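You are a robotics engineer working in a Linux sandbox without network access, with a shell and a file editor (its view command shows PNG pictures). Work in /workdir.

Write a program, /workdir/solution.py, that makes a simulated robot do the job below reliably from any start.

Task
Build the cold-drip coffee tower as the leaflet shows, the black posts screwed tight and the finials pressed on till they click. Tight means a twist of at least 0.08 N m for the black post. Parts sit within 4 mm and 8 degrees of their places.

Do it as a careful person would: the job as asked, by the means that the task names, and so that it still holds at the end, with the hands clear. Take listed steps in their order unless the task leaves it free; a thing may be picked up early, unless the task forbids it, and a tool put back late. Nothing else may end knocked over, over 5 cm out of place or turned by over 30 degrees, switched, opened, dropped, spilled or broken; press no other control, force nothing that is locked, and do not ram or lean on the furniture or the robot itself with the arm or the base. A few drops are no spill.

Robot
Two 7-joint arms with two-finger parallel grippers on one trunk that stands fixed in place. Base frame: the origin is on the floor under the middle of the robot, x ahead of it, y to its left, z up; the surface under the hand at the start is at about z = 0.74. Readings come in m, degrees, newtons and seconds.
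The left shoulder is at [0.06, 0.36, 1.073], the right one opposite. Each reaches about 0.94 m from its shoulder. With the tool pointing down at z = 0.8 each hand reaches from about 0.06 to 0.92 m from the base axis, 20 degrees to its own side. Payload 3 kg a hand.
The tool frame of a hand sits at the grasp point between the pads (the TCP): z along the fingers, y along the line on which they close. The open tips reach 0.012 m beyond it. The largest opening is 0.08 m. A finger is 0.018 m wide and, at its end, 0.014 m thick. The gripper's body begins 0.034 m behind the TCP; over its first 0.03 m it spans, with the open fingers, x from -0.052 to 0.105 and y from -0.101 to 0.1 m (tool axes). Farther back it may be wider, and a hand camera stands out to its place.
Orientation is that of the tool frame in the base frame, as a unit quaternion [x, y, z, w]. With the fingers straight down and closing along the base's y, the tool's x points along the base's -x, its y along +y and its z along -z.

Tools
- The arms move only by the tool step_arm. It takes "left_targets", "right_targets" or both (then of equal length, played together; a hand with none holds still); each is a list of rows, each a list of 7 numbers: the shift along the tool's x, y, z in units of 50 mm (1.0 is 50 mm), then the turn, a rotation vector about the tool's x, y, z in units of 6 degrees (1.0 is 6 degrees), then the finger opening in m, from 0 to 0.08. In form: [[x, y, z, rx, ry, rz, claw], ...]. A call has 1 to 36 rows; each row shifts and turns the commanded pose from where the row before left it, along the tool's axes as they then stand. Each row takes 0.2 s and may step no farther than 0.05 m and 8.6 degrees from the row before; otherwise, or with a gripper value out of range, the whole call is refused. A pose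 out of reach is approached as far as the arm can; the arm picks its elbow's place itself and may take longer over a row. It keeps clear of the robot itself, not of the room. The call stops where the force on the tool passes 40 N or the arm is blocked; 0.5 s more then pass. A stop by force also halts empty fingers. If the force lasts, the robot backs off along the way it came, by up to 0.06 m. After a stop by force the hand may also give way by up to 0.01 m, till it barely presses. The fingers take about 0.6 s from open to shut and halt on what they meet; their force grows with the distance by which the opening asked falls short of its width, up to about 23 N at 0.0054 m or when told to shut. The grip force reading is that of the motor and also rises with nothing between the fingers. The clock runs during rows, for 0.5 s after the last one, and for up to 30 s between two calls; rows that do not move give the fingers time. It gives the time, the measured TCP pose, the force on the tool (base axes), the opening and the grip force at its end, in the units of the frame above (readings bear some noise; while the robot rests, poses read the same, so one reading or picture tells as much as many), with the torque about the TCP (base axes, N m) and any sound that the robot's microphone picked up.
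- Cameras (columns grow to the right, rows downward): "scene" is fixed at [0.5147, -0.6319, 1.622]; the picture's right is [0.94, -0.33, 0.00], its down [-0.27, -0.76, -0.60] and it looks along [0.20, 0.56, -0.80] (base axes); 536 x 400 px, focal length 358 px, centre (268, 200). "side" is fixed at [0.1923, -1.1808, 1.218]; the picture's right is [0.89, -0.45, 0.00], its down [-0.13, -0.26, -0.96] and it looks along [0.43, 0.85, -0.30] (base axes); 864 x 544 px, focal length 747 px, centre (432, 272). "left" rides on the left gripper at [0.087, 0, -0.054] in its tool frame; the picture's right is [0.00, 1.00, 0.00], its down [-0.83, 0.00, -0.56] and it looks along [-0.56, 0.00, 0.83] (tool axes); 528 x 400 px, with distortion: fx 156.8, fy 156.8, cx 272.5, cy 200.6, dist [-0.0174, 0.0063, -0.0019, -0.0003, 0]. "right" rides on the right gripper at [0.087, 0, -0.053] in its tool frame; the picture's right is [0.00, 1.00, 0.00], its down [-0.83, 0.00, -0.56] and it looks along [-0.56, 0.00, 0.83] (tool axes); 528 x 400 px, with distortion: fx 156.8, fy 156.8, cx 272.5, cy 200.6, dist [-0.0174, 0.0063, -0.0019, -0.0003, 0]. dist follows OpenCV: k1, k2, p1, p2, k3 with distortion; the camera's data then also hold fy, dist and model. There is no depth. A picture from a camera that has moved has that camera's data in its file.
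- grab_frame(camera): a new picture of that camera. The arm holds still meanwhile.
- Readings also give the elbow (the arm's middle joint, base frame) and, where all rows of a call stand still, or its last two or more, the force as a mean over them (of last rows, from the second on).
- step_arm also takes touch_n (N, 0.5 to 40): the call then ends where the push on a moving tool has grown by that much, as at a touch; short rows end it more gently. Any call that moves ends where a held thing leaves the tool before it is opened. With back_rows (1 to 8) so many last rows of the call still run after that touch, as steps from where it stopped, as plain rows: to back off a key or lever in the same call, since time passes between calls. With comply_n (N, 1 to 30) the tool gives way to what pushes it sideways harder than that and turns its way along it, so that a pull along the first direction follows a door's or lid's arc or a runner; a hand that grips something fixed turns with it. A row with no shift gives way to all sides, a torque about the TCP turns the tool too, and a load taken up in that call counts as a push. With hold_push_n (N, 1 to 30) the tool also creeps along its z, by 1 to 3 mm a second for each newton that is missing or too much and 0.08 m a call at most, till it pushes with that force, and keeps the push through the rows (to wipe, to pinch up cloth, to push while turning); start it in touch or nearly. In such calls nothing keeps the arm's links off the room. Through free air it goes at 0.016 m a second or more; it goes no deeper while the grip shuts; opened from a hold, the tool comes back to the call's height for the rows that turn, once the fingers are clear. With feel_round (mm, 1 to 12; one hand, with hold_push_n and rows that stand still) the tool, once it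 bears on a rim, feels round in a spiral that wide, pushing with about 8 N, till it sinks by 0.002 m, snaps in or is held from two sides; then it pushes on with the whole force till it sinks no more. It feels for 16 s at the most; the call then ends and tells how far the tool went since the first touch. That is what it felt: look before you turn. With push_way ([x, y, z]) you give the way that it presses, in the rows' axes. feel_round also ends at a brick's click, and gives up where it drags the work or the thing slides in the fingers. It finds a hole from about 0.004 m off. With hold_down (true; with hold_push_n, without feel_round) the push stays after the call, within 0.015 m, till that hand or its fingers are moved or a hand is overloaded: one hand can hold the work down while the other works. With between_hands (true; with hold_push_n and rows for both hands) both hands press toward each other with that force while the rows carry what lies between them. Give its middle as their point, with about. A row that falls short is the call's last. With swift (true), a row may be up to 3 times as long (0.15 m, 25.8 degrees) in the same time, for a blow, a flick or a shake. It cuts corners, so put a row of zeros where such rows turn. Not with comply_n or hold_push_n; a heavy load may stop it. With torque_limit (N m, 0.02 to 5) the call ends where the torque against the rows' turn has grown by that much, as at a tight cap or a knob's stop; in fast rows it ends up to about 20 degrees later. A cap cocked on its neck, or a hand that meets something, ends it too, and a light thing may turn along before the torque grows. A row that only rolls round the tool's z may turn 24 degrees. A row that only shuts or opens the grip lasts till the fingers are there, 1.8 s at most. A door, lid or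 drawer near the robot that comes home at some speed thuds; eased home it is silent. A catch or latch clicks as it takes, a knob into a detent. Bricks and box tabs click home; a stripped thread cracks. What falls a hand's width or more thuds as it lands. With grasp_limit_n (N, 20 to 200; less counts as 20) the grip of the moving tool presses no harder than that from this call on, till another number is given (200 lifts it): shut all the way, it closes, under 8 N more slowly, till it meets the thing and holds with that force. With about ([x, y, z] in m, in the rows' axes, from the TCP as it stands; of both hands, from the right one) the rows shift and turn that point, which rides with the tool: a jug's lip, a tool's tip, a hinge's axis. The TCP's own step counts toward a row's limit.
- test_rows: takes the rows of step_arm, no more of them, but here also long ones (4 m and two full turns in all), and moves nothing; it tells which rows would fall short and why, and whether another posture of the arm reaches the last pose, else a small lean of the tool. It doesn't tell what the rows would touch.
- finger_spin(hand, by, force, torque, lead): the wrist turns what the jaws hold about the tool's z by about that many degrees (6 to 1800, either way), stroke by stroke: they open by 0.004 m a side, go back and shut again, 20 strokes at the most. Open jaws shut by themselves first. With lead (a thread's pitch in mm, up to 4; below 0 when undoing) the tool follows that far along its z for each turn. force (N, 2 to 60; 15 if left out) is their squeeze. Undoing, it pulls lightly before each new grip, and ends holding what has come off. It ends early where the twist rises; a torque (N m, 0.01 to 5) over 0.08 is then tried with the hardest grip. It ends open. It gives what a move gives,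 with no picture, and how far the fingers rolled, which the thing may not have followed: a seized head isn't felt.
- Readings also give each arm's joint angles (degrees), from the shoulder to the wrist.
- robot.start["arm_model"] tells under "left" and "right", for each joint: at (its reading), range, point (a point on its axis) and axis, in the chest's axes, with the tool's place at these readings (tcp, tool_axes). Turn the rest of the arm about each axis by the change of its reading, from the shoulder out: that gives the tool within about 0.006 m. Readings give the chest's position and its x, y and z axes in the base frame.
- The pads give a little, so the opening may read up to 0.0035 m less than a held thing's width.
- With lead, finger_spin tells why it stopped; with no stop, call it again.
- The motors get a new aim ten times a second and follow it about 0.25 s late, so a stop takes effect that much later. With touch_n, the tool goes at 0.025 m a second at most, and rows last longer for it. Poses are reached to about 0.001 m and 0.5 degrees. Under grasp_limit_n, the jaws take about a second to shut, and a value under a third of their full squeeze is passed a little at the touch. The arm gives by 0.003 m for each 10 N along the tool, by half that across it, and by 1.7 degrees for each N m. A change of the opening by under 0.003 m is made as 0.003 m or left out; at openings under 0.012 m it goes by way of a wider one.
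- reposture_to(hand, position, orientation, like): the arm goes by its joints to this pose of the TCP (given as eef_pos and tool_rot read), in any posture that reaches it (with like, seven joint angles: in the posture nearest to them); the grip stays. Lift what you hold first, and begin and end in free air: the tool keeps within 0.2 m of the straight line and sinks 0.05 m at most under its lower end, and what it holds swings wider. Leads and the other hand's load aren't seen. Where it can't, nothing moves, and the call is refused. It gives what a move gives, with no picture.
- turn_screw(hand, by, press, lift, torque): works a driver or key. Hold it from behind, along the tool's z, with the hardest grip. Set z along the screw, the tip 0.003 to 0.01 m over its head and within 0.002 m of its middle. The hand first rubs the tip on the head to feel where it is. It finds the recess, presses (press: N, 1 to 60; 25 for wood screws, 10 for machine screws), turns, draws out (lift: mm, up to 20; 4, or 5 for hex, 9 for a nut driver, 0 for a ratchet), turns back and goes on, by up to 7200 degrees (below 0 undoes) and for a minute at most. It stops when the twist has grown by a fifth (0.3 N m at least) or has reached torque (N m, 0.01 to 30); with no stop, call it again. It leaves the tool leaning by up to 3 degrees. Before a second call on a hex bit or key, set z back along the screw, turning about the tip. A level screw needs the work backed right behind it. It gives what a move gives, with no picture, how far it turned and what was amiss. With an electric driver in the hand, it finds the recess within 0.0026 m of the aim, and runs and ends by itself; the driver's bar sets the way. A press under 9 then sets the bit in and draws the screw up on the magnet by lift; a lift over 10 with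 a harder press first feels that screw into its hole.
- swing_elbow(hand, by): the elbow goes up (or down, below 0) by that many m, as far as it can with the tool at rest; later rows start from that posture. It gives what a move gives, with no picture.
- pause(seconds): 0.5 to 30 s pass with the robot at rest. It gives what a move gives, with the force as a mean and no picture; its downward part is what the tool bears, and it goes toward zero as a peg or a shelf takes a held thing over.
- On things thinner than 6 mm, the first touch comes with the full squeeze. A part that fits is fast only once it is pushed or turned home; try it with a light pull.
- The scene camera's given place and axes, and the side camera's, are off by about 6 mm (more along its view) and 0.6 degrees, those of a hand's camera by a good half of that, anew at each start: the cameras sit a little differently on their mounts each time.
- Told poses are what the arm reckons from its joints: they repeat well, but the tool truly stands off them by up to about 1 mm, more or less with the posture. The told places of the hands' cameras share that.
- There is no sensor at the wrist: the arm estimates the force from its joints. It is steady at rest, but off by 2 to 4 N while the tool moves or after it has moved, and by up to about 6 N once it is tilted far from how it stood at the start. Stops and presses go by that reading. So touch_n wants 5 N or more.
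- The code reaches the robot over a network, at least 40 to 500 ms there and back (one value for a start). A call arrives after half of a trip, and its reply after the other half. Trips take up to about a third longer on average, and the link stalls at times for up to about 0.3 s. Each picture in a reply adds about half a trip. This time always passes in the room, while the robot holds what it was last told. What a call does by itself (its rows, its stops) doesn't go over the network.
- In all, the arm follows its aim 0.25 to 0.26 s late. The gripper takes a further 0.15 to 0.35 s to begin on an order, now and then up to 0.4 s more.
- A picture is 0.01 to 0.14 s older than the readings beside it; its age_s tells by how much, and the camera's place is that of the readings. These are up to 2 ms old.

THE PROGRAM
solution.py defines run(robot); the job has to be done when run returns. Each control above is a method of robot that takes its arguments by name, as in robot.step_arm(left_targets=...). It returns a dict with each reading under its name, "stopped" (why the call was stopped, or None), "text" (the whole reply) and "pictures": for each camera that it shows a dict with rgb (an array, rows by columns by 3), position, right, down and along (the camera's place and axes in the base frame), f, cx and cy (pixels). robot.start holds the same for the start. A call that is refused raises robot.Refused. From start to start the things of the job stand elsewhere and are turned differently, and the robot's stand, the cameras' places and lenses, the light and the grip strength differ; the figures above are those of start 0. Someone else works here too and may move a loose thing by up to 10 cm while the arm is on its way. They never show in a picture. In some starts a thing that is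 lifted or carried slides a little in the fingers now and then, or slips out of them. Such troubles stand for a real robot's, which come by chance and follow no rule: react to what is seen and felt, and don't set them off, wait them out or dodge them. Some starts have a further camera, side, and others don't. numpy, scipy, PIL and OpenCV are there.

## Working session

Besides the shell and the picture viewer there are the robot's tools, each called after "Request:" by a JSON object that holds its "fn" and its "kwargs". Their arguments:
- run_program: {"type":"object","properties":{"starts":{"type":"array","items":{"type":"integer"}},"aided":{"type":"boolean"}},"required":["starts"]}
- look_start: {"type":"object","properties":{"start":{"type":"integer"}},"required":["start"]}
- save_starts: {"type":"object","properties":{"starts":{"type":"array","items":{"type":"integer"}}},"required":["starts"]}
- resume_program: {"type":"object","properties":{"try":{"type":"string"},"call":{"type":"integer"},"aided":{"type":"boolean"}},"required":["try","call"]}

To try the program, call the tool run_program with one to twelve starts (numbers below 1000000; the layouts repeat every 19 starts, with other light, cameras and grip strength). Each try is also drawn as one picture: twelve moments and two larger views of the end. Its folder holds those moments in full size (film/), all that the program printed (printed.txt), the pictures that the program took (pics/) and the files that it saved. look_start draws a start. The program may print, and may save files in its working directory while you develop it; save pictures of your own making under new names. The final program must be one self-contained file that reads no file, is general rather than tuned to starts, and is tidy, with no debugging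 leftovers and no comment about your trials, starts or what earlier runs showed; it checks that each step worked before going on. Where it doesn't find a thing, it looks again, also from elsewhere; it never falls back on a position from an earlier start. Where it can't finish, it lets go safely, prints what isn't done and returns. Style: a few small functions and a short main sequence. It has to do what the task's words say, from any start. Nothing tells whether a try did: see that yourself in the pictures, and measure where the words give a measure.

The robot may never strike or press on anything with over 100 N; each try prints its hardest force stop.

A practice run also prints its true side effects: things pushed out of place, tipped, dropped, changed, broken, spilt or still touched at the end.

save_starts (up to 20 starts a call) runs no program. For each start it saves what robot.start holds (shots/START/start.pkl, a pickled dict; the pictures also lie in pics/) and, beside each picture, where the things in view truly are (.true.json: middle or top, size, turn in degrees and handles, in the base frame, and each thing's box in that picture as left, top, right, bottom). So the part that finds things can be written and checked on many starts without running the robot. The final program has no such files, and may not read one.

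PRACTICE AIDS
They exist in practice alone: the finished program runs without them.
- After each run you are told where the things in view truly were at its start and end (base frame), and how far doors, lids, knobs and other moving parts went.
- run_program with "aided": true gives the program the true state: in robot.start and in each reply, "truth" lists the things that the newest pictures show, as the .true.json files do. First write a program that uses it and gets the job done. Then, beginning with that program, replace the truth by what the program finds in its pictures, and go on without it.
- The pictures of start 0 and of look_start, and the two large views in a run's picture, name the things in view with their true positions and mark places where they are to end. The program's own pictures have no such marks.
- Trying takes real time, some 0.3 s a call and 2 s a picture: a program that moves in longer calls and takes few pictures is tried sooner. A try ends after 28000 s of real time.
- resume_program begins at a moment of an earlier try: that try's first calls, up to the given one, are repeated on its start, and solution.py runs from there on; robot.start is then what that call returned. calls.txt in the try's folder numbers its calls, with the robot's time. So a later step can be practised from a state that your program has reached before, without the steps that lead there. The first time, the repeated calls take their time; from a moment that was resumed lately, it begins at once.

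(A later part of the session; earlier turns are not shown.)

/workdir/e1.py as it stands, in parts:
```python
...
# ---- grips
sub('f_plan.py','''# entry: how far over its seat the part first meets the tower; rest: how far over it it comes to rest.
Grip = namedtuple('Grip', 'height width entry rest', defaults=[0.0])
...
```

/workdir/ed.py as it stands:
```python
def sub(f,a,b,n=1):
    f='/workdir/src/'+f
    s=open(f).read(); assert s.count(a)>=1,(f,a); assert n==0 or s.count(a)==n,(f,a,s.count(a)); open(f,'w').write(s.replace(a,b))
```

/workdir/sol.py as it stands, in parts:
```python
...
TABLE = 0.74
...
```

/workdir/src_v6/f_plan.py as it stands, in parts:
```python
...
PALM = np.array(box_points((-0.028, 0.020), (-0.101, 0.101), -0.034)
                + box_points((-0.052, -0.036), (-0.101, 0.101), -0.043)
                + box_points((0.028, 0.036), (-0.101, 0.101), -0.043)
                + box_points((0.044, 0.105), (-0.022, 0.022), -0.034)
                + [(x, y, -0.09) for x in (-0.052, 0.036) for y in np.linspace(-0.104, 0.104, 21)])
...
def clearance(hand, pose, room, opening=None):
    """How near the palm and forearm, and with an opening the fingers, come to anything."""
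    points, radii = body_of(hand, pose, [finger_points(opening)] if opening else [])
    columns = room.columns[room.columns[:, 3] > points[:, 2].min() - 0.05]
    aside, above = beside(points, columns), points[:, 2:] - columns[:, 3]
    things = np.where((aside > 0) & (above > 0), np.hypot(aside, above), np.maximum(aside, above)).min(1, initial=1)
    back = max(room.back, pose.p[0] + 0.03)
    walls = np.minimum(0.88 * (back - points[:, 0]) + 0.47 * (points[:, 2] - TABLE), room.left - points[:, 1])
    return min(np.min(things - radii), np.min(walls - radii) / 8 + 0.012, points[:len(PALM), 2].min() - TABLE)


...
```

Request:
{"fn": "run_program", "kwargs": {"starts": [1006,1007,1008,1009,1010,1011,1013], "aided": true}}

```text
start 1006: the program ran to its end; ended at 407 s after 134 calls; force stops 0; side effects: none; picture: runs/020_start1006/film.png
truly, at the start (base frame, m): tower base middle [0.808, -0.124, 0.756], turned -82.0 degrees; three-armed shelf middle [0.553, 0.315, 0.745], turned 18.0 degrees; three-armed shelf middle [0.637, 0.074, 0.745], turned 155.0 degrees; brass post middle [0.69, 0.266, 0.805], turned -98.0 degrees; brass post middle [0.749, 0.258, 0.805], turned -98.0 degrees; brass post middle [0.809, 0.25, 0.805], turned -98.0 degrees; small carafe middle [0.888, -0.406, 0.784], turned 11.0 degrees; grounds cup middle [0.593, -0.302, 0.77], turned 105.0 degrees; ceramic filter middle [0.55, -0.21, 0.765], turned -128.0 degrees; sprinkler plate middle [0.766, -0.465, 0.747], turned -172.0 degrees; water flask middle [0.556, -0.409, 0.788], turned -144.0 degrees; flask lid middle [0.66, -0.439, 0.748], turned -90.0 degrees; drip needle middle [0.779, -0.307, 0.813], turned -51.0 degrees; black post middle [0.697, 0.317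, 0.816], turned -98.0 degrees; brass finial middle [0.637, -0.152, 0.75], turned -8.0 degrees; black post middle [0.756, 0.309, 0.816], turned -98.0 degrees
truly, at the end (base frame, m): tower base middle [0.7, 0.012, 0.756], turned -86.0 degrees; three-armed shelf middle [0.553, 0.315, 0.745], turned 18.0 degrees; three-armed shelf middle [0.597, 0.154, 0.745], turned 155.0 degrees; brass post middle [0.69, 0.266, 0.805], turned -98.0 degrees; brass post middle [0.749, 0.258, 0.805], turned -98.0 degrees; brass post middle [0.809, 0.25, 0.805], turned -98.0 degrees; small carafe middle [0.888, -0.406, 0.784], turned 11.0 degrees; grounds cup middle [0.593, -0.302, 0.77], turned 105.0 degrees; ceramic filter middle [0.55, -0.21, 0.765], turned -128.0 degrees; sprinkler plate middle [0.766, -0.465, 0.747], turned -172.0 degrees; water flask middle [0.556, -0.409, 0.788], turned -144.0 degrees; flask lid middle [0.66, -0.439, 0.748], turned -90.0 degrees; drip needle middle [0.779, -0.307, 0.813], turned -51.0 degrees; black post middle [0.697, 0.317, 0.816], turned -98.0 degrees; brass finial middle [0.637, -0.152, 0.75], turned -8.0 degrees; black post middle [0.764, 0.017, 0.824], turned -66.0 degrees

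start 1007: the program ran to its end; ended at 91 s after 42 calls; force stops 0; side effects: none; picture: runs/020_start1007/film.png
truly, at the start (base frame, m): tower base middle [0.745, -0.04, 0.756], turned -86.0 degrees; three-armed shelf middle [0.561, 0.147, 0.745], turned 175.0 degrees; three-armed shelf middle [0.799, 0.153, 0.745], turned 72.0 degrees; brass post middle [0.681, 0.35, 0.805], turned -118.0 degrees; brass post middle [0.734, 0.322, 0.805], turned -118.0 degrees; brass post middle [0.787, 0.294, 0.805], turned -118.0 degrees; small carafe middle [0.579, -0.055, 0.784], turned -22.0 degrees; grounds cup middle [0.854, -0.19, 0.77], turned 39.0 degrees; ceramic filter middle [0.691, -0.198, 0.765], turned 110.0 degrees; sprinkler plate middle [0.534, -0.217, 0.747], turned -167.0 degrees; water flask middle [0.787, -0.446, 0.788], turned 136.0 degrees; flask lid middle [0.565, -0.401, 0.748], turned -80.0 degrees; drip needle middle [0.718, -0.328, 0.813], turned -82.0 degrees; black post middle [0.706, 0.396, 0.816], turned -118.0 degrees; brass finial middle [0.783, -0.221, 0.75], turned 131.0 degrees; black post middle [0.758, 0.368, 0.816], turned -118.0 degrees
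truly, at the end (base frame, m): tower base middle [0.745, -0.04, 0.756], turned -86.0 degrees; three-armed shelf middle [0.561, 0.147, 0.745], turned 175.0 degrees; three-armed shelf middle [0.799, 0.153, 0.745], turned 72.0 degrees; brass post middle [0.681, 0.35, 0.805], turned -118.0 degrees; brass post middle [0.734, 0.322, 0.805], turned -118.0 degrees; brass post middle [0.787, 0.294, 0.805], turned -118.0 degrees; small carafe middle [0.579, -0.055, 0.784], turned -22.0 degrees; grounds cup middle [0.854, -0.19, 0.77], turned 39.0 degrees; ceramic filter middle [0.691, -0.198, 0.765], turned 110.0 degrees; sprinkler plate middle [0.534, -0.217, 0.747], turned -167.0 degrees; water flask middle [0.787, -0.446, 0.788], turned 136.0 degrees; flask lid middle [0.565, -0.401, 0.748], turned -80.0 degrees; drip needle middle [0.718, -0.328, 0.813], turned -82.0 degrees; black post middle [0.706, 0.396, 0.816], turned -118.0 degrees; brass finial middle [0.783, -0.221, 0.75], turned 131.0 degrees; black post middle [0.758, 0.368, 0.816], turned -118.0 degrees
FAILED AttributeError: 'NoneType' object has no attribute 'inverse'

start 1008: the program ran to its end; ended at 393 s after 135 calls; force stops 0; side effects: none; picture: runs/020_start1008/film.png
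truly, at the start (base frame, m): tower base middle [0.759, -0.125, 0.756], turned 29.0 degrees; three-armed shelf middle [0.644, 0.113, 0.745], turned 74.0 degrees; three-armed shelf middle [0.828, 0.079, 0.745], turned 86.0 degrees; brass post middle [0.766, 0.256, 0.805], turned -99.0 degrees; brass post middle [0.825, 0.247, 0.805], turned -99.0 degrees; brass post middle [0.884, 0.237, 0.805], turned -99.0 degrees; small carafe middle [0.579, -0.077, 0.784], turned 75.0 degrees; grounds cup middle [0.674, -0.458, 0.77], turned -27.0 degrees; ceramic filter middle [0.553, -0.285, 0.765], turned -123.0 degrees; sprinkler plate middle [0.892, -0.487, 0.747], turned -96.0 degrees; water flask middle [0.843, -0.312, 0.788], turned 149.0 degrees; flask lid middle [0.564, -0.389, 0.748], turned 28.0 degrees; drip needle middle [0.695, -0.342, 0.813], turned -84.0 degrees; black post middle [0.773, 0.307, 0.816], turned -99.0 degrees; brass finial middle [0.733, -0.278, 0.75], turned -83.0 degrees; black post middle [0.833, 0.298, 0.816], turned -99.0 degrees
truly, at the end (base frame, m): tower base middle [0.663, -0.059, 0.756], turned 53.0 degrees; three-armed shelf middle [0.644, 0.113, 0.745], turned 74.0 degrees; three-armed shelf middle [0.828, 0.079, 0.745], turned 86.0 degrees; brass post middle [0.766, 0.256, 0.805], turned -99.0 degrees; brass post middle [0.825, 0.247, 0.805], turned -99.0 degrees; brass post middle [0.884, 0.237, 0.805], turned -99.0 degrees; small carafe middle [0.58, -0.518, 0.784], turned 24.0 degrees; grounds cup middle [0.674, -0.458, 0.77], turned -27.0 degrees; ceramic filter middle [0.553, -0.285, 0.765], turned -123.0 degrees; sprinkler plate middle [0.892, -0.487, 0.747], turned -96.0 degrees; water flask middle [0.843, -0.312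, 0.788], turned 149.0 degrees; flask lid middle [0.564, -0.389, 0.748], turned 28.0 degrees; drip needle middle [0.695, -0.342, 0.813], turned -84.0 degrees; black post middle [0.773, 0.307, 0.816], turned -99.0 degrees; brass finial middle [0.733, -0.278, 0.75], turned -83.0 degrees; black post middle [0.722, -0.034, 0.824], turned 51.0 degrees

start 1009: the program ran to its end; ended at 549 s after 208 calls; force stops 1, the hardest at 45 N; side effects: none; picture: runs/020_start1009/film.png
truly, at the start (base frame, m): tower base middle [0.681, -0.029, 0.756], turned 7.0 degrees; three-armed shelf middle [0.622, 0.247, 0.745], turned 5.0 degrees; three-armed shelf middle [0.854, 0.198, 0.745], turned -155.0 degrees; brass post middle [0.597, 0.356, 0.805], turned -69.0 degrees; brass post middle [0.653, 0.377, 0.805], turned -69.0 degrees; brass post middle [0.71, 0.398, 0.805], turned -69.0 degrees; small carafe middle [0.877, -0.122, 0.784], turned -141.0 degrees; grounds cup middle [0.887, -0.399, 0.77], turned 128.0 degrees; ceramic filter middle [0.581, 0.129, 0.765], turned -19.0 degrees; sprinkler plate middle [0.718, -0.197, 0.747], turned 131.0 degrees; water flask middle [0.598, -0.393, 0.788], turned -179.0 degrees; flask lid middle [0.889, -0.287, 0.748], turned -73.0 degrees; drip needle middle [0.757, -0.297, 0.813], turned -122.0 degrees; black post middle [0.579, 0.405, 0.816], turned -69.0 degrees; brass finial middle [0.656, -0.282, 0.75], turned -140.0 degrees; black post middle [0.635, 0.426, 0.816], turned -69.0 degrees
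truly, at the end (base frame, m): tower base middle [0.681, -0.029, 0.756], turned 7.0 degrees; three-armed shelf middle [0.622, 0.247, 0.745], turned 5.0 degrees; three-armed shelf middle [0.854, 0.198, 0.745], turned -155.0 degrees; brass post middle [0.703, 0.279, 0.748], turned 24.0 degrees; brass post middle [0.655, 0.374, 0.805], turned -71.0 degrees; brass post middle [0.711, 0.393, 0.805], turned -71.0 degrees; small carafe middle [0.877, -0.122, 0.784], turned -141.0 degrees; grounds cup middle [0.887, -0.399, 0.77], turned 128.0 degrees; ceramic filter middle [0.581, 0.129, 0.765], turned -19.0 degrees; sprinkler plate middle [0.718, -0.197, 0.747], turned 131.0 degrees; water flask middle [0.598, -0.393, 0.788], turned -179.0 degrees; flask lid middle [0.889, -0.287, 0.748], turned -73.0 degrees; drip needle middle [0.757, -0.297, 0.813], turned -122.0 degrees; black post middle [0.581, 0.404, 0.816], turned -72.0 degrees; brass finial middle [0.656, -0.282, 0.75], turned -140.0 degrees; black post middle [0.638, 0.423, 0.816], turned -72.0 degrees

start 1010: the program ran to its end; ended at 541 s after 177 calls; force stops 4, the hardest at 44 N; side effects: none; picture: runs/020_start1010/film.png
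truly, at the start (base frame, m): tower base middle [0.717, 0.055, 0.756], turned 170.0 degrees; three-armed shelf middle [0.523, 0.068, 0.745], turned 96.0 degrees; three-armed shelf middle [0.589, 0.255, 0.745], turned -107.0 degrees; brass post middle [0.665, 0.387, 0.805], turned -64.0 degrees; brass post middle [0.718, 0.413, 0.805], turned -64.0 degrees; brass post middle [0.772, 0.439, 0.805], turned -64.0 degrees; small carafe middle [0.823, -0.28, 0.784], turned -131.0 degrees; grounds cup middle [0.511, -0.344, 0.77], turned 122.0 degrees; ceramic filter middle [0.517, -0.176, 0.765], turned -87.0 degrees; sprinkler plate middle [0.738, -0.123, 0.747], turned -168.0 degrees; water flask middle [0.769, -0.426, 0.788], turned 147.0 degrees; flask lid middle [0.633, -0.352, 0.748], turned 120.0 degrees; drip needle middle [0.66, -0.233, 0.813], turned -86.0 degrees; black post middle [0.642, 0.433, 0.816], turned -64.0 degrees; brass finial middle [0.547, -0.272, 0.75], turned -154.0 degrees; black post middle [0.696, 0.46, 0.816], turned -64.0 degrees
truly, at the end (base frame, m): tower base middle [0.72, 0.036, 0.756], turned 164.0 degrees; three-armed shelf middle [0.523, 0.068, 0.745], turned 96.0 degrees; three-armed shelf middle [0.589, 0.255, 0.745], turned -107.0 degrees; brass post middle [0.795, 0.108, 0.805], turned -20.0 degrees; brass post middle [0.811, 0.177, 0.805], turned -27.0 degrees; brass post middle [0.836, 0.232, 0.805], turned -27.0 degrees; small carafe middle [0.823, -0.28, 0.784], turned -131.0 degrees; grounds cup middle [0.511, -0.344, 0.77], turned 122.0 degrees; ceramic filter middle [0.517, -0.176, 0.765], turned -87.0 degrees; sprinkler plate middle [0.738, -0.123, 0.747], turned -168.0 degrees; water flask middle [0.769, -0.426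, 0.788], turned 147.0 degrees; flask lid middle [0.633, -0.352, 0.748], turned 120.0 degrees; drip needle middle [0.66, -0.233, 0.813], turned -86.0 degrees; black post middle [0.739, 0.132, 0.816], turned -102.0 degrees; brass finial middle [0.547, -0.272, 0.75], turned -154.0 degrees; black post middle [0.782, 0.052, 0.824], turned -47.0 degrees

start 1011: the program ran to its end; ended at 451 s after 158 calls; force stops 0; side effects: none; picture: runs/020_start1011/film.png
truly, at the start (base frame, m): tower base middle [0.729, -0.042, 0.756], turned -102.0 degrees; three-armed shelf middle [0.522, -0.007, 0.745], turned -164.0 degrees; three-armed shelf middle [0.739, 0.161, 0.745], turned 65.0 degrees; brass post middle [0.566, 0.305, 0.805], turned -62.0 degrees; brass post middle [0.619, 0.334, 0.805], turned -62.0 degrees; brass post middle [0.672, 0.362, 0.805], turned -62.0 degrees; small carafe middle [0.799, -0.205, 0.784], turned -167.0 degrees; grounds cup middle [0.804, -0.371, 0.77], turned -47.0 degrees; ceramic filter middle [0.504, -0.159, 0.765], turned 90.0 degrees; sprinkler plate middle [0.467, -0.415, 0.747], turned 35.0 degrees; water flask middle [0.603, -0.2, 0.788], turned 94.0 degrees; flask lid middle [0.623, -0.398, 0.748], turned 95.0 degrees; drip needle middle [0.667, -0.308, 0.813], turned -79.0 degrees; black post middle [0.542, 0.351, 0.816], turned -62.0 degrees; brass finial middle [0.495, -0.276, 0.75], turned -97.0 degrees; black post middle [0.595, 0.379, 0.816], turned -62.0 degrees
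truly, at the end (base frame, m): tower base middle [0.729, -0.042, 0.756], turned -102.0 degrees; three-armed shelf middle [0.522, -0.007, 0.745], turned -164.0 degrees; three-armed shelf middle [0.739, 0.161, 0.745], turned 65.0 degrees; brass post middle [0.566, 0.305, 0.805], turned -62.0 degrees; brass post middle [0.619, 0.334, 0.805], turned -62.0 degrees; brass post middle [0.672, 0.362, 0.805], turned -62.0 degrees; small carafe middle [0.799, -0.205, 0.784], turned -167.0 degrees; grounds cup middle [0.594, -0.586, 0.769], turned -179.0 degrees; ceramic filter middle [0.504, -0.159, 0.765], turned 90.0 degrees; sprinkler plate middle [0.467, -0.415, 0.747], turned 35.0 degrees; water flask middle [0.603, -0.2, 0.788], turned 94.0 degrees; flask lid middle [0.623, -0.398, 0.748], turned 95.0 degrees; drip needle middle [0.667, -0.308, 0.813], turned -79.0 degrees; black post middle [0.542, 0.351, 0.816], turned -62.0 degrees; brass finial middle [0.495, -0.276, 0.75], turned -97.0 degrees; black post middle [0.595, 0.379, 0.816], turned -62.0 degrees

start 1013: the program ran to its end; ended at 366 s after 150 calls; force stops 1, the hardest at 49 N; side effects: none; picture: runs/020_start1013/film.png
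truly, at the start (base frame, m): tower base middle [0.786, -0.08, 0.756], turned -92.0 degrees; three-armed shelf middle [0.638, 0.122, 0.745], turned 89.0 degrees; three-armed shelf middle [0.824, 0.108, 0.745], turned -101.0 degrees; brass post middle [0.633, 0.234, 0.805], turned -76.0 degrees; brass post middle [0.692, 0.248, 0.805], turned -76.0 degrees; brass post middle [0.75, 0.263, 0.805], turned -76.0 degrees; small carafe middle [0.889, -0.294, 0.784], turned -150.0 degrees; grounds cup middle [0.568, -0.416, 0.77], turned -67.0 degrees; ceramic filter middle [0.644, -0.22, 0.765], turned 0.0 degrees; sprinkler plate middle [0.582, -0.085, 0.747], turned 49.0 degrees; water flask middle [0.808, -0.421, 0.788], turned 5.0 degrees; flask lid middle [0.694, -0.576, 0.748], turned 57.0 degrees; drip needle middle [0.652, -0.34, 0.813], turned -80.0 degrees; black post middle [0.621, 0.284, 0.816], turned -76.0 degrees; brass finial middle [0.696, -0.213, 0.75], turned 138.0 degrees; black post middle [0.679, 0.299, 0.816], turned -76.0 degrees
truly, at the end (base frame, m): tower base middle [0.786, -0.08, 0.756], turned -92.0 degrees; three-armed shelf middle [0.638, 0.122, 0.745], turned 89.0 degrees; three-armed shelf middle [0.824, 0.108, 0.745], turned -101.0 degrees; brass post middle [0.635, 0.225, 0.805], turned -73.0 degrees; brass post middle [0.693, 0.243, 0.805], turned -73.0 degrees; brass post middle [0.742, 0.213, 0.755], turned -179.0 degrees; small carafe middle [0.889, -0.294, 0.784], turned -150.0 degrees; grounds cup middle [0.568, -0.416, 0.77], turned -67.0 degrees; ceramic filter middle [0.644, -0.22, 0.765], turned 0.0 degrees; sprinkler plate middle [0.582, -0.085, 0.747], turned 49.0 degrees; water flask middle [0.808, -0.421, 0.788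], turned 5.0 degrees; flask lid middle [0.694, -0.576, 0.748], turned 57.0 degrees; drip needle middle [0.652, -0.34, 0.813], turned -80.0 degrees; black post middle [0.622, 0.26, 0.817], turned -81.0 degrees; brass finial middle [0.696, -0.213, 0.75], turned 138.0 degrees; black post middle [0.677, 0.292, 0.816], turned -73.0 degrees
```

```bash
cd /workdir; for s in 1006 1010; do echo "== $s"; tail -n +24 runs/020_start$s/log.txt | cut -c1-210 | grep -v "finger_spin\|step_arm T {}" | head -60; done
```

```text
== 1006
===== #43 79s aside shelf cost 0.00 right take [661.8  61.7 753.5] yaw 35 pitch 0 put [621.8 141.7 753.5] yaw 35 pitch 0
#48 110s take shelf pic 20 sup 0.81 moved [ 0.6 -0.1  0. ] [0.  0.  0.1] err [ 0.1 -0.3  0. ] tilt 0 yaw -0.2
#54 118s held shelf pic 21 sup 0.73 moved [ 0.5 -0.7 -0.6] [ 0.3 -0.   0.1] err [ 0.6  0.6 -0.7] tilt 0 yaw -0.0
#56 122s down shelf f [ 0.3 -1.3  6.4] open 15.7 height -0.8
===== #58 125s slide base cost 0.02 right take [768.6 -73.1 775. ] yaw 15 pitch 0 put [658.6  66.9 775. ] yaw 15 pitch 0
#60 128s take base pic 22 sup 0.78 moved [-0.   0.4  0. ] [ 0.   0.  -0.1] err [-0.2  0.8  0. ] tilt 0 yaw -0.3
#65 141s slid base f [ 2.9 -4.8  1.1] open 5.9 height 0.0
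#72 160s found base pic 24 sup 0.77 moved [-2.4 -2.3 -0. ] [ 0.   0.  -3.3] err [-0.6  0.4 -0. ] tilt 0 yaw -0.6
===== #72 160s plan black post cost 0.32 left take [815.6 300.3 852. ] yaw -50 pitch 0 put [762.2  17.4 860. ] yaw -26 pitch 0
#75 186s take black post pic 25 sup 0.93 moved [0.2 0.3 0. ] [0. 0. 0.] 
PIN 0.0073
Trying again: the black post has slipped in the fingers.
#96 227s guess black post pic 28 sup 0.91 moved [0. 0. 0.] [0. 0. 0.] lean 90
#100 244s found black post pic 30 sup 0.86 moved [0.8 0.4 0.4] [ 0.2 -0.   0. ] lean 90
===== #100 244s plan black post cost 0.35 left take [756.4 308.9 852. ] yaw -50 pitch 0 put [762.2  17.4 860. ] yaw -26 pitch 0
#102 250s take black post pic 31 sup 0.86 moved [-0.3  0.   0. ] [0. 0. 0.] err [ 0.1 -0.   0. ] tilt 0
#108 264s held black post pic 32 sup 0.98 moved [-0.3 -0.   0.4] [ 0.2 -0.   0. ] err [-0.6 -0.6  0.3] tilt 0
#108 264s tower base pic 32 sup 0.72 moved [ 0.  -0.2  0. ] [ 0.   0.  -0.1] err [-0.5  0.2 -0. ] tilt 0 yaw -0.6
#110 268s down black post f [0.8 0.5 1.4] open 15.4 height 4.4
#116 368s tower base pic 33 sup 0.74 moved [ 0.7 -0.1  0. ] [ 0.  0. -1.] err [-0.9  0.1 -0. ] tilt 0 yaw -0.6
#116 368s check black post pic 33 sup 0.79 moved [0.2 0.1 0. ] [ 0.  0. -0.] err [-0.8 -1.1  0. ] tilt 0
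Trying again: the black post is not in its place.
===== #122 377s plan black post cost 0.15 left take [763.9  16.7 860. ] yaw -27 pitch 0 put [763.   15.8 860. ] yaw -27 pitch 0
#124 380s take black post pic 37 sup 0.89 moved [ 0.1 -0.2  0. ] [0. 0. 0.] err [ 0.1 -0.4  0. ] tilt 0
#132 402s tower base pic 38 sup 0.79 moved [0.7 0.2 0. ] [0.  0.  0.6] err [-0.2  0.3 -0. ] tilt 0 yaw -0.0
#132 402s check black post pic 38 sup 0.89 moved [ 0.5 -0.3  0.4] [0. 0. 0.] err [ 0.1 -0.6  0.4] tilt 0
wall 533 sim 407 calls 134
peak MB 454
== 1010
===== #42 79s plan black post cost 0.27 left take [642.4 433.2 852. ] yaw -10 pitch 0 put [777.2  77.7 860. ] yaw -10 pitch 0
#45 107s take black post pic 20 sup 0.82 moved [-1.3 -0.   0. ] [0. 0. 0.] err [-0.9  0.1  0. ] tilt 0
PIN 0.0076
Trying again: the black post has slipped in the fingers.
   #54 126s step_arm stopped in row 4 (left hand): the held thing left the tool; the commanded pose is now the measured one {}
Trying again: the black post has slipped in the fingers.
#63 139s guess black post pic 23 sup 0.51 moved [0. 0. 0.] [0. 0. 0.] lean 91
   #64 150s step_arm stopped in row 5 (left hand): the force on the tool passed its limit at 44 N (the readings are from after the stop); the commanded pose is now the mea {}
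Trying again: the left arm does not get to [0.6 0.2 0.8].
#70 159s guess black post pic 26 sup 0.51 moved [0. 0. 0.] [0. 0. 0.] lean 91
   #71 171s step_arm stopped in row 6 (left hand): the force on the tool passed its limit at 40 N (the readings are from after the stop); the commanded pose is now the mea {}
Trying again: the left arm does not get to [0.6 0.2 0.8].
#78 181s guess black post pic 29 sup 0.51 moved [0. 0. 0.] [0. 0. 0.] lean 92
   #79 193s step_arm stopped in row 5 (left hand): the force on the tool passed its limit at 44 N (the readings are from after the stop); the commanded pose is now the mea {}
Trying again: the left arm does not get to [0.6 0.2 0.8].
#85 202s guess black post pic 32 sup 0.51 moved [0. 0. 0.] [0. 0. 0.] lean 87
   #88 218s step_arm stopped in row 1 (left hand): the force on the tool passed its limit at 44 N (the readings are from after the stop); the commanded pose is now the mea {}
Trying again: the left arm does not get to [0.7 0.  0.8].
#95 229s guess black post pic 35 sup 0.52 moved [0. 0. 0.] [0. 0. 0.] lean 91
#99 247s found black post pic 37 sup 0.39 moved [114.1  32.8   0.4] [-175.6    0.    -3.9] lean 91
#99 247s guess black post pic 37 sup 0.52 moved [0. 0. 0.] [0. 0. 0.] lean 88
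#103 258s found black post pic 39 sup 0.35 moved [-8.8 10.5 -1.3] [ 0.6  0.6 -0. ] lean 89
#109 271s guess black post pic 42 sup 0.81 moved [0. 0. 0.] [0. 0. 0.] err [-0.8 -0.2 -0. ] tilt 0
#113 289s found black post pic 44 sup 0.79 moved [ 0.5  0.4 -0.5] [-0.1 -0.6 -0. ] err [-0.4  0.1 -0.5] tilt 0
===== #113 289s plan black post cost 0.02 left take [778.6 192.1 852. ] yaw -10 pitch 0 put [777.2  77.7 860. ] yaw -10 pitch 0
#115 296s take black post pic 45 sup 0.83 moved [ 0.2 -0.   0. ] [0. 0. 0.] err [-0.1  0.1  0. ] tilt 0
#121 306s held black post pic 46 sup 0.92 moved [-0.3 -0.6 -0.5] [-0.2  0.1  0. ] err [ 0.5 -0.2 -0.7] tilt 0
#121 306s tower base pic 46 sup 0.16 moved [5.1 0.8 0. ] [0.  0.  0.2] err [ 3.1 20.6  0. ] tilt 0 yaw 5.1
Trying again: the base is not where it was.
#131 327s found base pic 48 sup 0.81 moved [  1.8 -19.7   0. ] [ 0.   0.  -5.3] err [-0.2  0.1  0. ] tilt 0 yaw -0.4
#139 352s guess black post pic 51 sup 0.92 moved [0. 0. 0.] [0. 0. 0.] err [-0.3 -0.3 -0.6] tilt 0
#143 370s found black post pic 53 sup 0.94 moved [ 0.1  0.1 -0. ] [ 0.  -0.1 -0. ] err [-0.2 -0.2 -0.7] tilt 0
===== #143 370s plan black post cost 0.08 left take [707.8 274.8 840. ] yaw -10 pitch 0 put [780.7  52.3 860. ] yaw -15 pitch 0
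#146 385s take black post pic 54 sup 0.81 moved [-0.2  0.1  0. ] [0. 0. 0.] err [-0.3 -0.2  0. ] tilt 0
#152 397s held black post pic 55 sup 0.92 moved [ 0.3 -0.3  0.2] [ 0.  -0.2 -0. ] err [ 0.2 -0.1 -0.2] tilt 0
#152 397s tower base pic 55 sup 0.79 moved [0.2 0.4 0. ] [ 0.   0.  -0.4] err [0.  0.5 0. ] tilt 0 yaw -0.7
#154 401s down black post f [ 0.9  1.6 -0.1] open 15.2 height 4.4
#160 503s tower base pic 56 sup 0.70 moved [ 0.7 -0.5  0. ] [0.  0.  0.1] err [-0.2 -0.9  0. ] tilt 0 yaw 0.3
#160 503s check black post pic 56 sup 0.65 moved [ 0.5  0.3 -0.1] [0. 0. 0.] err [ 0.3  0.2 -0.1] tilt 0
Trying again: the black post is not in its place.
===== #166 512s plan black post cost 0.18 left take [782.1  52.4 859.6] yaw -6 pitch 0 put [781.8  51.9 860. ] yaw -6 pitch 0
#168 515s take black post pic 60 sup 0.85 moved [-0.2 -0.1  0. ] [0. 0. 0.] err [-0.1  0.3 -0.4] tilt 0
#176 536s tower base pic 61 sup 0.80 moved [0.9 0.5 0. ] [ 0.   0.  -0.6] err [0.7 0.5 0. ] tilt 0 yaw -0.2
#176 536s check black post pic 61 sup 0.84 moved [-0.2  0.1 -0.5] [ 0.  0. -0.] err [ 0.6 -0.1 -0.5] tilt 0
wall 758 sim 541 calls 177
peak MB 446
```

```bash
cd /workdir && for s in 1009 1011 1013; do echo "== $s"; tail -n +24 runs/020_start$s/log.txt | cut -c1-190 | grep -v "finger_spin\|step_arm T {}" | head -50; done
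```

```text
== 1009
===== #43 82s lay finial cost 17.01 right take [ 818.2 -370.8  756. ] yaw 0 pitch 0 put [ 698.2 -455.3  757.5] yaw -90 pitch 52
#46 112s take finial pic 20 sup 0.90 moved [ 0.3 -0.7  0. ] [0. 0. 0.] 
#61 143s guess finial pic 23 sup 0.79 moved [0. 0. 0.] [0. 0. 0.] lean 90
#65 152s found finial pic 25 sup 0.68 moved [ 6.2 -4.5 -0.4] [39.7 -1.3 -0.1] lean 89
lying [(array([ 692.1, -466.5,  749.9]), -144)]
===== #65 152s push finial cost 0.65 right take [ 664.8 -486.5  755. ] yaw 126 pitch 0 put [ 703.5 -458.1  755. ] yaw 126 pitch 0
Trying again: the finial has to be looked at anew.
#78 186s guess finial pic 28 sup 0.78 moved [0. 0. 0.] [0. 0. 0.] lean 90
#82 196s found finial pic 30 sup 0.64 moved [ 7.  -2.3 -0. ] [39.5  0.9 -0. ] lean 90
lying [(array([ 721.4, -440.5,  749.7]), -127)]
===== #82 196s push finial cost 0.60 right take [ 733.3 -469.1  755. ] yaw 23 pitch 0 put [ 714.9 -424.8  755. ] yaw 23 pitch 0
Trying again: the finial has to be looked at anew.
#95 231s guess finial pic 33 sup 0.82 moved [0. 0. 0.] [0. 0. 0.] lean 90
#99 241s found finial pic 35 sup 0.78 moved [ 0.1 -0.3  0.3] [ 0.8  1.2 -0. ] lean 91
lying [(array([ 708.3, -401. ,  749.8]), -81)]
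===== #99 241s lay brass post cost 9.44 left take [710.1 398.1 832. ] yaw 10 pitch 0 put [710.1 276.8 795.5] yaw -90 pitch 52
#102 251s take brass post pic 36 sup 0.84 moved [-0.2  0.2  0. ] [0. 0. 0.] err [-0.2  0.3  0. ] tilt 0
   #104 254s step_arm stopped in row 1 (left hand): the force on the tool passed its limit at 45 N (the readings are from after the stop); the commanded pose is now the mea {}
Trying again: the left arm does not get to [0.7 0.4 0.9].
===== #106 257s lay brass post cost 11.42 left take [709.8 398.3 832. ] yaw -170 pitch 0 put [709.8 277.  795.5] yaw -90 pitch 52
#108 265s take brass post pic 37 sup 0.62 moved [-0.9 -0.7  0. ] [0. 0. 0.] err [-0.  -1.4  0. ] tilt 0
Trying again: the brass post has not come between the fingers.
#122 299s guess brass post pic 40 sup 0.65 moved [0. 0. 0.] [0. 0. 0.] err [ 0.8  0.4 -0.1] tilt 0
#126 309s found brass post pic 42 sup 0.74 moved [-0.1 -0.2 -0.1] [-0.1 -0.   0. ] err [ 0.7  0.2 -0.2] tilt 0
===== #126 309s lay brass post cost 11.71 left take [653.9 376.8 832. ] yaw -170 pitch 0 put [713.9 275.6 795.5] yaw -90 pitch 52
#129 326s take brass post pic 43 sup 0.33 moved [16.5 -7.6  0. ] [0. 0. 0.] err [15.3 -4.8  0. ] tilt 0
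Trying again: the brass post is not where it was.
#137 352s guess brass post pic 46 sup 0.66 moved [0. 0. 0.] [0. 0. 0.] err [ 0.4 -0.6 -0.1] tilt 0
#141 362s found brass post pic 48 sup 0.68 moved [-0.4 -0.2  0.5] [-0.1  0.1 -0. ] err [ 0.1 -0.8  0.4] tilt 0
===== #141 362s lay brass post cost 9.20 left take [597.7 355.8 832. ] yaw -90 pitch 0 put [717.7 274.5 795.5] yaw -90 pitch 52
#144 377s take brass post pic 49 sup 0.76 moved [ 0.4 -2.   0. ] [0. 0. 0.] err [ 0.1 -1.2  0. ] tilt 0
#161 414s guess brass post pic 52 sup 0.70 moved [0. 0. 0.] [0. 0. 0.] miderr [ 1.1 -0.5  0.7] lean 91 true 90
#165 424s found brass post pic 54 sup 0.74 moved [-0.   0.  -0.2] [ 0.4 -0.3  0. ] miderr [ 0.7 -0.5  0.8] lean 90 true 90
lying [(array([720.7, 303.5, 748.1]), -84)]
===== #165 424s push brass post cost 0.72 left take [747.5 306.2 755. ] yaw 96 pitch 0 put [699.7 301.3 755. ] yaw 96 pitch 0
Trying again: the brass post has to be looked at anew.
#181 469s guess brass post pic 57 sup 0.80 moved [0. 0. 0.] [0. 0. 0.] miderr [ 0.5 -1.1 -0.9] lean 89 true 90
#185 483s found brass post pic 59 sup 0.69 moved [-1.   0.   2.6] [-0.8  1.6 -0. ] miderr [ 0.2 -0.7  0.2] lean 91 true 90
lying [(array([720.2, 241.3, 748.4]), -66)]
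===== #185 483s push brass post cost 0.42 left take [750.9 173.1 755. ] yaw 24 pitch 0 put [731.2 216.8 755. ] yaw 24 pitch 0
Trying again: the brass post has to be looked at anew.
#200 517s guess brass post pic 62 sup 0.46 moved [0. 0. 0.] [0. 0. 0.] miderr [ 2.4 -1.  -4.9] lean 88 true 90
#206 541s found brass post pic 64 sup 0.74 moved [-3.  -0.2  8.2] [-1.3  3.  -0.1] miderr [ 0.6 -0.7  0.5] lean 91 true 90
lying [(array([703.6, 278.3, 748.7]), -65)]
wall 674 sim 548 calls 208
peak MB 464
== 1011
===== #43 91s lay cup cost 0.07 right take [ 803.8 -370.5  792. ] yaw 0 pitch 0 put [ 643.8 -547.9  791.1] yaw -90 pitch 52
#46 122s take cup pic 20 sup 0.65 moved [-0.6 -0.8  0. ] [0. 0. 0.] err [-0.9 -0.3  0. ] tilt 0
#61 154s guess cup pic 23 sup 0.47 moved [0. 0. 0.] [0. 0. 0.] miderr [ 0.  -0.7  0.7] lean 88 true 90
#65 178s found cup pic 25 sup 0.55 moved [-0.2 -0.2  0.7] [-0.7  2.2 -0. ] miderr [ 0.2 -0.9  0.3] lean 91 true 90
lying [(array([ 637.2, -556.9,  769.3]), -89)]
===== #65 178s push cup cost 0.40 right take [ 635.4 -483.7  769.3] yaw 1 pitch 0 put [ 636.5 -531.7  769.3] yaw 1 pitch 0
Trying again: the cup has to be looked at anew.
#78 210s guess cup pic 28 sup 0.48 moved [0. 0. 0.] [0. 0. 0.] miderr [ 0.1 -0.4  0.4] lean 88 true 90
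#82 236s found cup pic 30 sup 0.56 moved [ 0.  -0.3  1.4] [-0.7  3.  -0. ] miderr [ 0.5 -0.7  0.3] lean 91 true 90
lying [(array([ 638.5, -585.7,  769.4]), -89)]
===== #82 236s push cup cost 0.41 right take [ 686.4 -584.5  769.4] yaw 1 pitch 0 put [ 638.5 -585.7  769.4] yaw 1 pitch 0
Trying again: the cup has to be looked at anew.
#97 274s guess cup pic 33 sup 0.42 moved [0. 0. 0.] [0. 0. 0.] miderr [-0.1 -0.   0.5] lean 90 true 90
#101 301s found cup pic 35 sup 0.58 moved [ 0.1 -0.7 -0.6] [-0.   0.5 -0. ] miderr [ 0.  -0.7 -0.3] lean 90 true 90
lying [(array([ 594. , -586.7,  769.2]), -89)]
===== #101 301s lay finial cost 3.47 right take [ 739.  -469.3  756. ] yaw -10 pitch 0 put [ 739.  -393.9  757.5] yaw -90 pitch 52
#103 309s take finial pic 36 sup 0.74 moved [ 0.9 -0.6  0. ] [0. 0. 0.] 
#118 341s guess finial pic 39 sup 0.77 moved [0. 0. 0.] [0. 0. 0.] lean 89
#122 352s found finial pic 41 sup 0.87 moved [-0.3  0.3  0.4] [-0.7  0.8  0. ] lean 90
lying [(array([ 739. , -394.9,  749.7]), -111)]
===== #122 352s push finial cost 0.40 right take [ 712.2 -384.6  755. ] yaw -21 pitch 0 put [ 757.  -401.8  755. ] yaw -21 pitch 0
Trying again: the finial has to be looked at anew.
#135 386s guess finial pic 44 sup 0.79 moved [0. 0. 0.] [0. 0. 0.] lean 92
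#139 397s found finial pic 46 sup 0.81 moved [ 0.  -0.2  0.2] [ 0.1 -0.6  0. ] lean 92
lying [(array([ 777.3, -415.4,  749.8]), -129)]
===== #139 397s push finial cost 0.40 right take [ 772.2 -447.9  755. ] yaw -9 pitch 0 put [ 779.6 -400.5  755. ] yaw -9 pitch 0
Trying again: the finial has to be looked at anew.
#152 433s guess finial pic 49 sup 0.81 moved [0. 0. 0.] [0. 0. 0.] lean 89
#156 444s found finial pic 51 sup 0.69 moved [-0.1  1.1  0.7] [-6.6  2.3 -0. ] lean 92
lying [(array([ 786.5, -376.9,  749.8]), -137)]
wall 594 sim 451 calls 158
peak MB 458
== 1013
===== #43 82s lay finial cost 3.83 right take [ 619.1 -158.2  756. ] yaw 70 pitch 0 put [ 679.1 -442.7  757.5] yaw -90 pitch 52
#46 113s take finial pic 20 sup 0.86 moved [0.8 0.1 0. ] [0. 0. 0.] 
#61 146s guess finial pic 23 sup 0.81 moved [0. 0. 0.] [0. 0. 0.] lean 90
#65 156s found finial pic 25 sup 0.81 moved [ 0.2  0.1 -0.2] [ 0.7 -0.8  0. ] lean 89
lying [(array([ 674.9, -445.2,  749.8]), -105)]
===== #65 156s push finial cost 1.06 right take [ 686.5 -408.   756.8] yaw -15 pitch 14 put [ 674.5 -454.4  756.8] yaw -15 pitch 14
Trying again: the finial has to be looked at anew.
#78 187s guess finial pic 28 sup 0.77 moved [0. 0. 0.] [0. 0. 0.] lean 91
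#82 197s found finial pic 30 sup 0.69 moved [ 0.1  0.1 -0.1] [ 0.1  0.4 -0. ] lean 91
lying [(array([ 665.6, -479. ,  749.8]), -105)]
===== #82 197s push finial cost 1.00 right take [ 700.  -469.5  756.8] yaw 15 pitch 14 put [ 653.8 -482.3  756.8] yaw 15 pitch 14
Trying again: the finial has to be looked at anew.
#97 236s guess finial pic 33 sup 0.70 moved [0. 0. 0.] [0. 0. 0.] 
#101 246s found finial pic 35 sup 0.82 moved [-3.4  7.4 10.1] [ 51.9  81.5 -49.6] lean 93
lying [(array([ 629.7, -490.1,  749.9]), -65)]
===== #101 246s lay brass post cost 11.40 left take [634.2 233.8 832. ] yaw 10 pitch 0 put [734.2 172.6 795.5] yaw -90 pitch 52
#105 259s take brass post pic 36 sup 0.84 moved [-0.2  0.5  0. ] [0. 0. 0.] err [0.9 0.3 0. ] tilt 0
   #107 262s step_arm stopped in row 1 (left hand): the force on the tool passed its limit at 49 N (the readings are from after the stop); the commanded pose is now the mea {}
Trying again: the left arm does not get to [0.6 0.2 0.9].
===== #109 264s lay brass post cost 11.14 left take [633.9 234.3 832. ] yaw -170 pitch 0 put [733.9 173.  795.5] yaw -90 pitch 52
#111 273s take brass post pic 37 sup 0.95 moved [-0.6 -0.2  0. ] [0. 0. 0.] err [0.3 0.2 0. ] tilt 0
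Trying again: the brass post has not come between the fingers.
#123 290s guess brass post pic 40 sup 0.78 moved [0. 0. 0.] [0. 0. 0.] err [ 0.4 -0.   0.6] tilt 0
#127 302s found brass post pic 42 sup 0.86 moved [-0.3 -0.  -0.3] [ 0.   0.2 -0. ] err [ 0.2 -0.   0.2] tilt 0
===== #127 302s lay brass post cost 10.24 left take [750.6 262.  832. ] yaw -40 pitch 0 put [730.6 180.8 795.5] yaw -90 pitch 52
#130 317s take brass post pic 43 sup 0.88 moved [-0.5 -1.6  0. ] [0. 0. 0.] err [ 0.  -0.6  0. ] tilt 0
#145 345s guess brass post pic 46 sup 0.64 moved [0. 0. 0.] [0. 0. 0.] miderr [ 1.8  0.1 -5.7] lean 98 true 102
#149 358s found brass post pic 48 sup 0.82 moved [-2.8 -0.8  9.9] [-1.   4.5 -0.2] miderr [-0.2  0.1  0.1] lean 102 true 102
lying [(array([741.8, 213.1, 755. ]), -87)]
===== #149 358s push brass post cost 34.69 left take [737.7 289.7 756.8] yaw -87 pitch 14 put [740.3 241.8 756.8] yaw -87 pitch 14
wall 497 sim 366 calls 150
peak MB 428
```

```bash
cd /workdir && python - <<'E'
from ed import sub
sub('f_plan.py','''    """How near the palm and forearm, and with an opening the fingers, come to anything."""''','''    """How near the palm and forearm, and with an opening the fingers, come to anything. A thin thing that reaches
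    up between the points of the palm counts by its height."""''')
sub('f_plan.py',"""    things = np.where((aside > 0) & (above > 0), np.hypot(aside, above), np.maximum(aside, above)).min(1, initial=1)
""","""    things = np.where((aside > 0) & (above > 0), np.hypot(aside, above), np.maximum(aside, above)).min(1, initial=1)
    pierced = above[:len(PALM)][aside[:len(PALM)] < 0.002].min(initial=1)
""")
sub('f_plan.py',"""    return min(np.min(things - radii), np.min(walls - radii) / 8 + 0.012, points[:len(PALM), 2].min() - TABLE)""",
"""    return min(np.min(things - radii), pierced, np.min(walls - radii) / 8 + 0.012, points[:len(PALM), 2].min() - TABLE)""")
E
sh build.sh
(OMP_NUM_THREADS=1 timeout 575 python fake.py 0 1 2 3 4 5 6 7 8 9 > f1.txt 2>&1 & OMP_NUM_THREADS=1 timeout 575 python fake.py 10 11 12 13 14 15 16 17 18 > f2.txt 2>&1; wait); cut -c1-420 f1.txt f2.txt
```

```text
0 460s cpu56/4.3 slide base 0.0 p0 l81mm 
1 504s cpu55/3.1 aside carafe 0.0 p0 r440mm; slide base 0.6 p0 r130mm; plan sprinkler 2.7 p21; aside shelf 1.6 p14 l258mm; plan finial 77.1 p21; aside flask 0.1 p0 r226mm 
2 468s cpu40/1.9 slide base 0.0 p0 r10mm; aside carafe 2.3 p21 r310mm; plan finial 4.9 p21; plan lid 3.1 p14 
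3 438s cpu43/3.5  
4 473s cpu59/2.4 slide base 0.3 p0 l58mm; plan finial 51.2 p7; aside finial 3.4 p28 l134mm 
5 458s cpu42/2.9 slide base 0.1 p0 l36mm; plan finial 12.0 p14; aside finial 5.7 p35 r189mm; plan lid 2.8 p21 
6 494s cpu75/3.6 aside sprinkler 0.0 p0 r181mm; slide base 1.0 p0 r133mm; aside finial 0.4 p0 r179mm; aside carafe 1.8 p14 r256mm 
7 445s cpu47/3.3 slide base 0.0 p0 l28mm; plan sprinkler 2.3 p14 
8 430s cpu60/2.8 plan finial 17.9 p21; aside finial 3.5 p35 r40mm 
9 407s cpu44/3.1  {'finial': array([99., 92.,  3., 43.])}
10 489s cpu53/3.3 slide base 0.0 p0 l85mm; aside filter 5.6 p42 r484mm; plan cup 2.7 p21 
11 488s cpu55/3.1 aside cup 0.0 p0 r369mm; aside finial 0.0 p0 r291mm; slide base 0.1 p0 r184mm; aside carafe 2.5 p21 r213mm; plan flask 2.4 p21 
12 425s cpu45/3.2  
13 410s cpu44/2.7  
14 442s cpu47/3.5 slide base 0.3 p0 l28mm 
15 407s cpu45/3.6  
16 461s cpu43/3.0 slide base 0.0 p0 l22mm; aside filter 1.9 p14 r108mm; plan finial 2.6 p21 
17 439s cpu39/2.9 slide base 0.1 p0 r36mm 
18 514s cpu54/2.6 aside shelf 0.0 p0 r89mm; slide base 0.0 p0 r178mm; aside finial 0.1 p0 r85mm; aside carafe 1.7 p14 r278mm 
```

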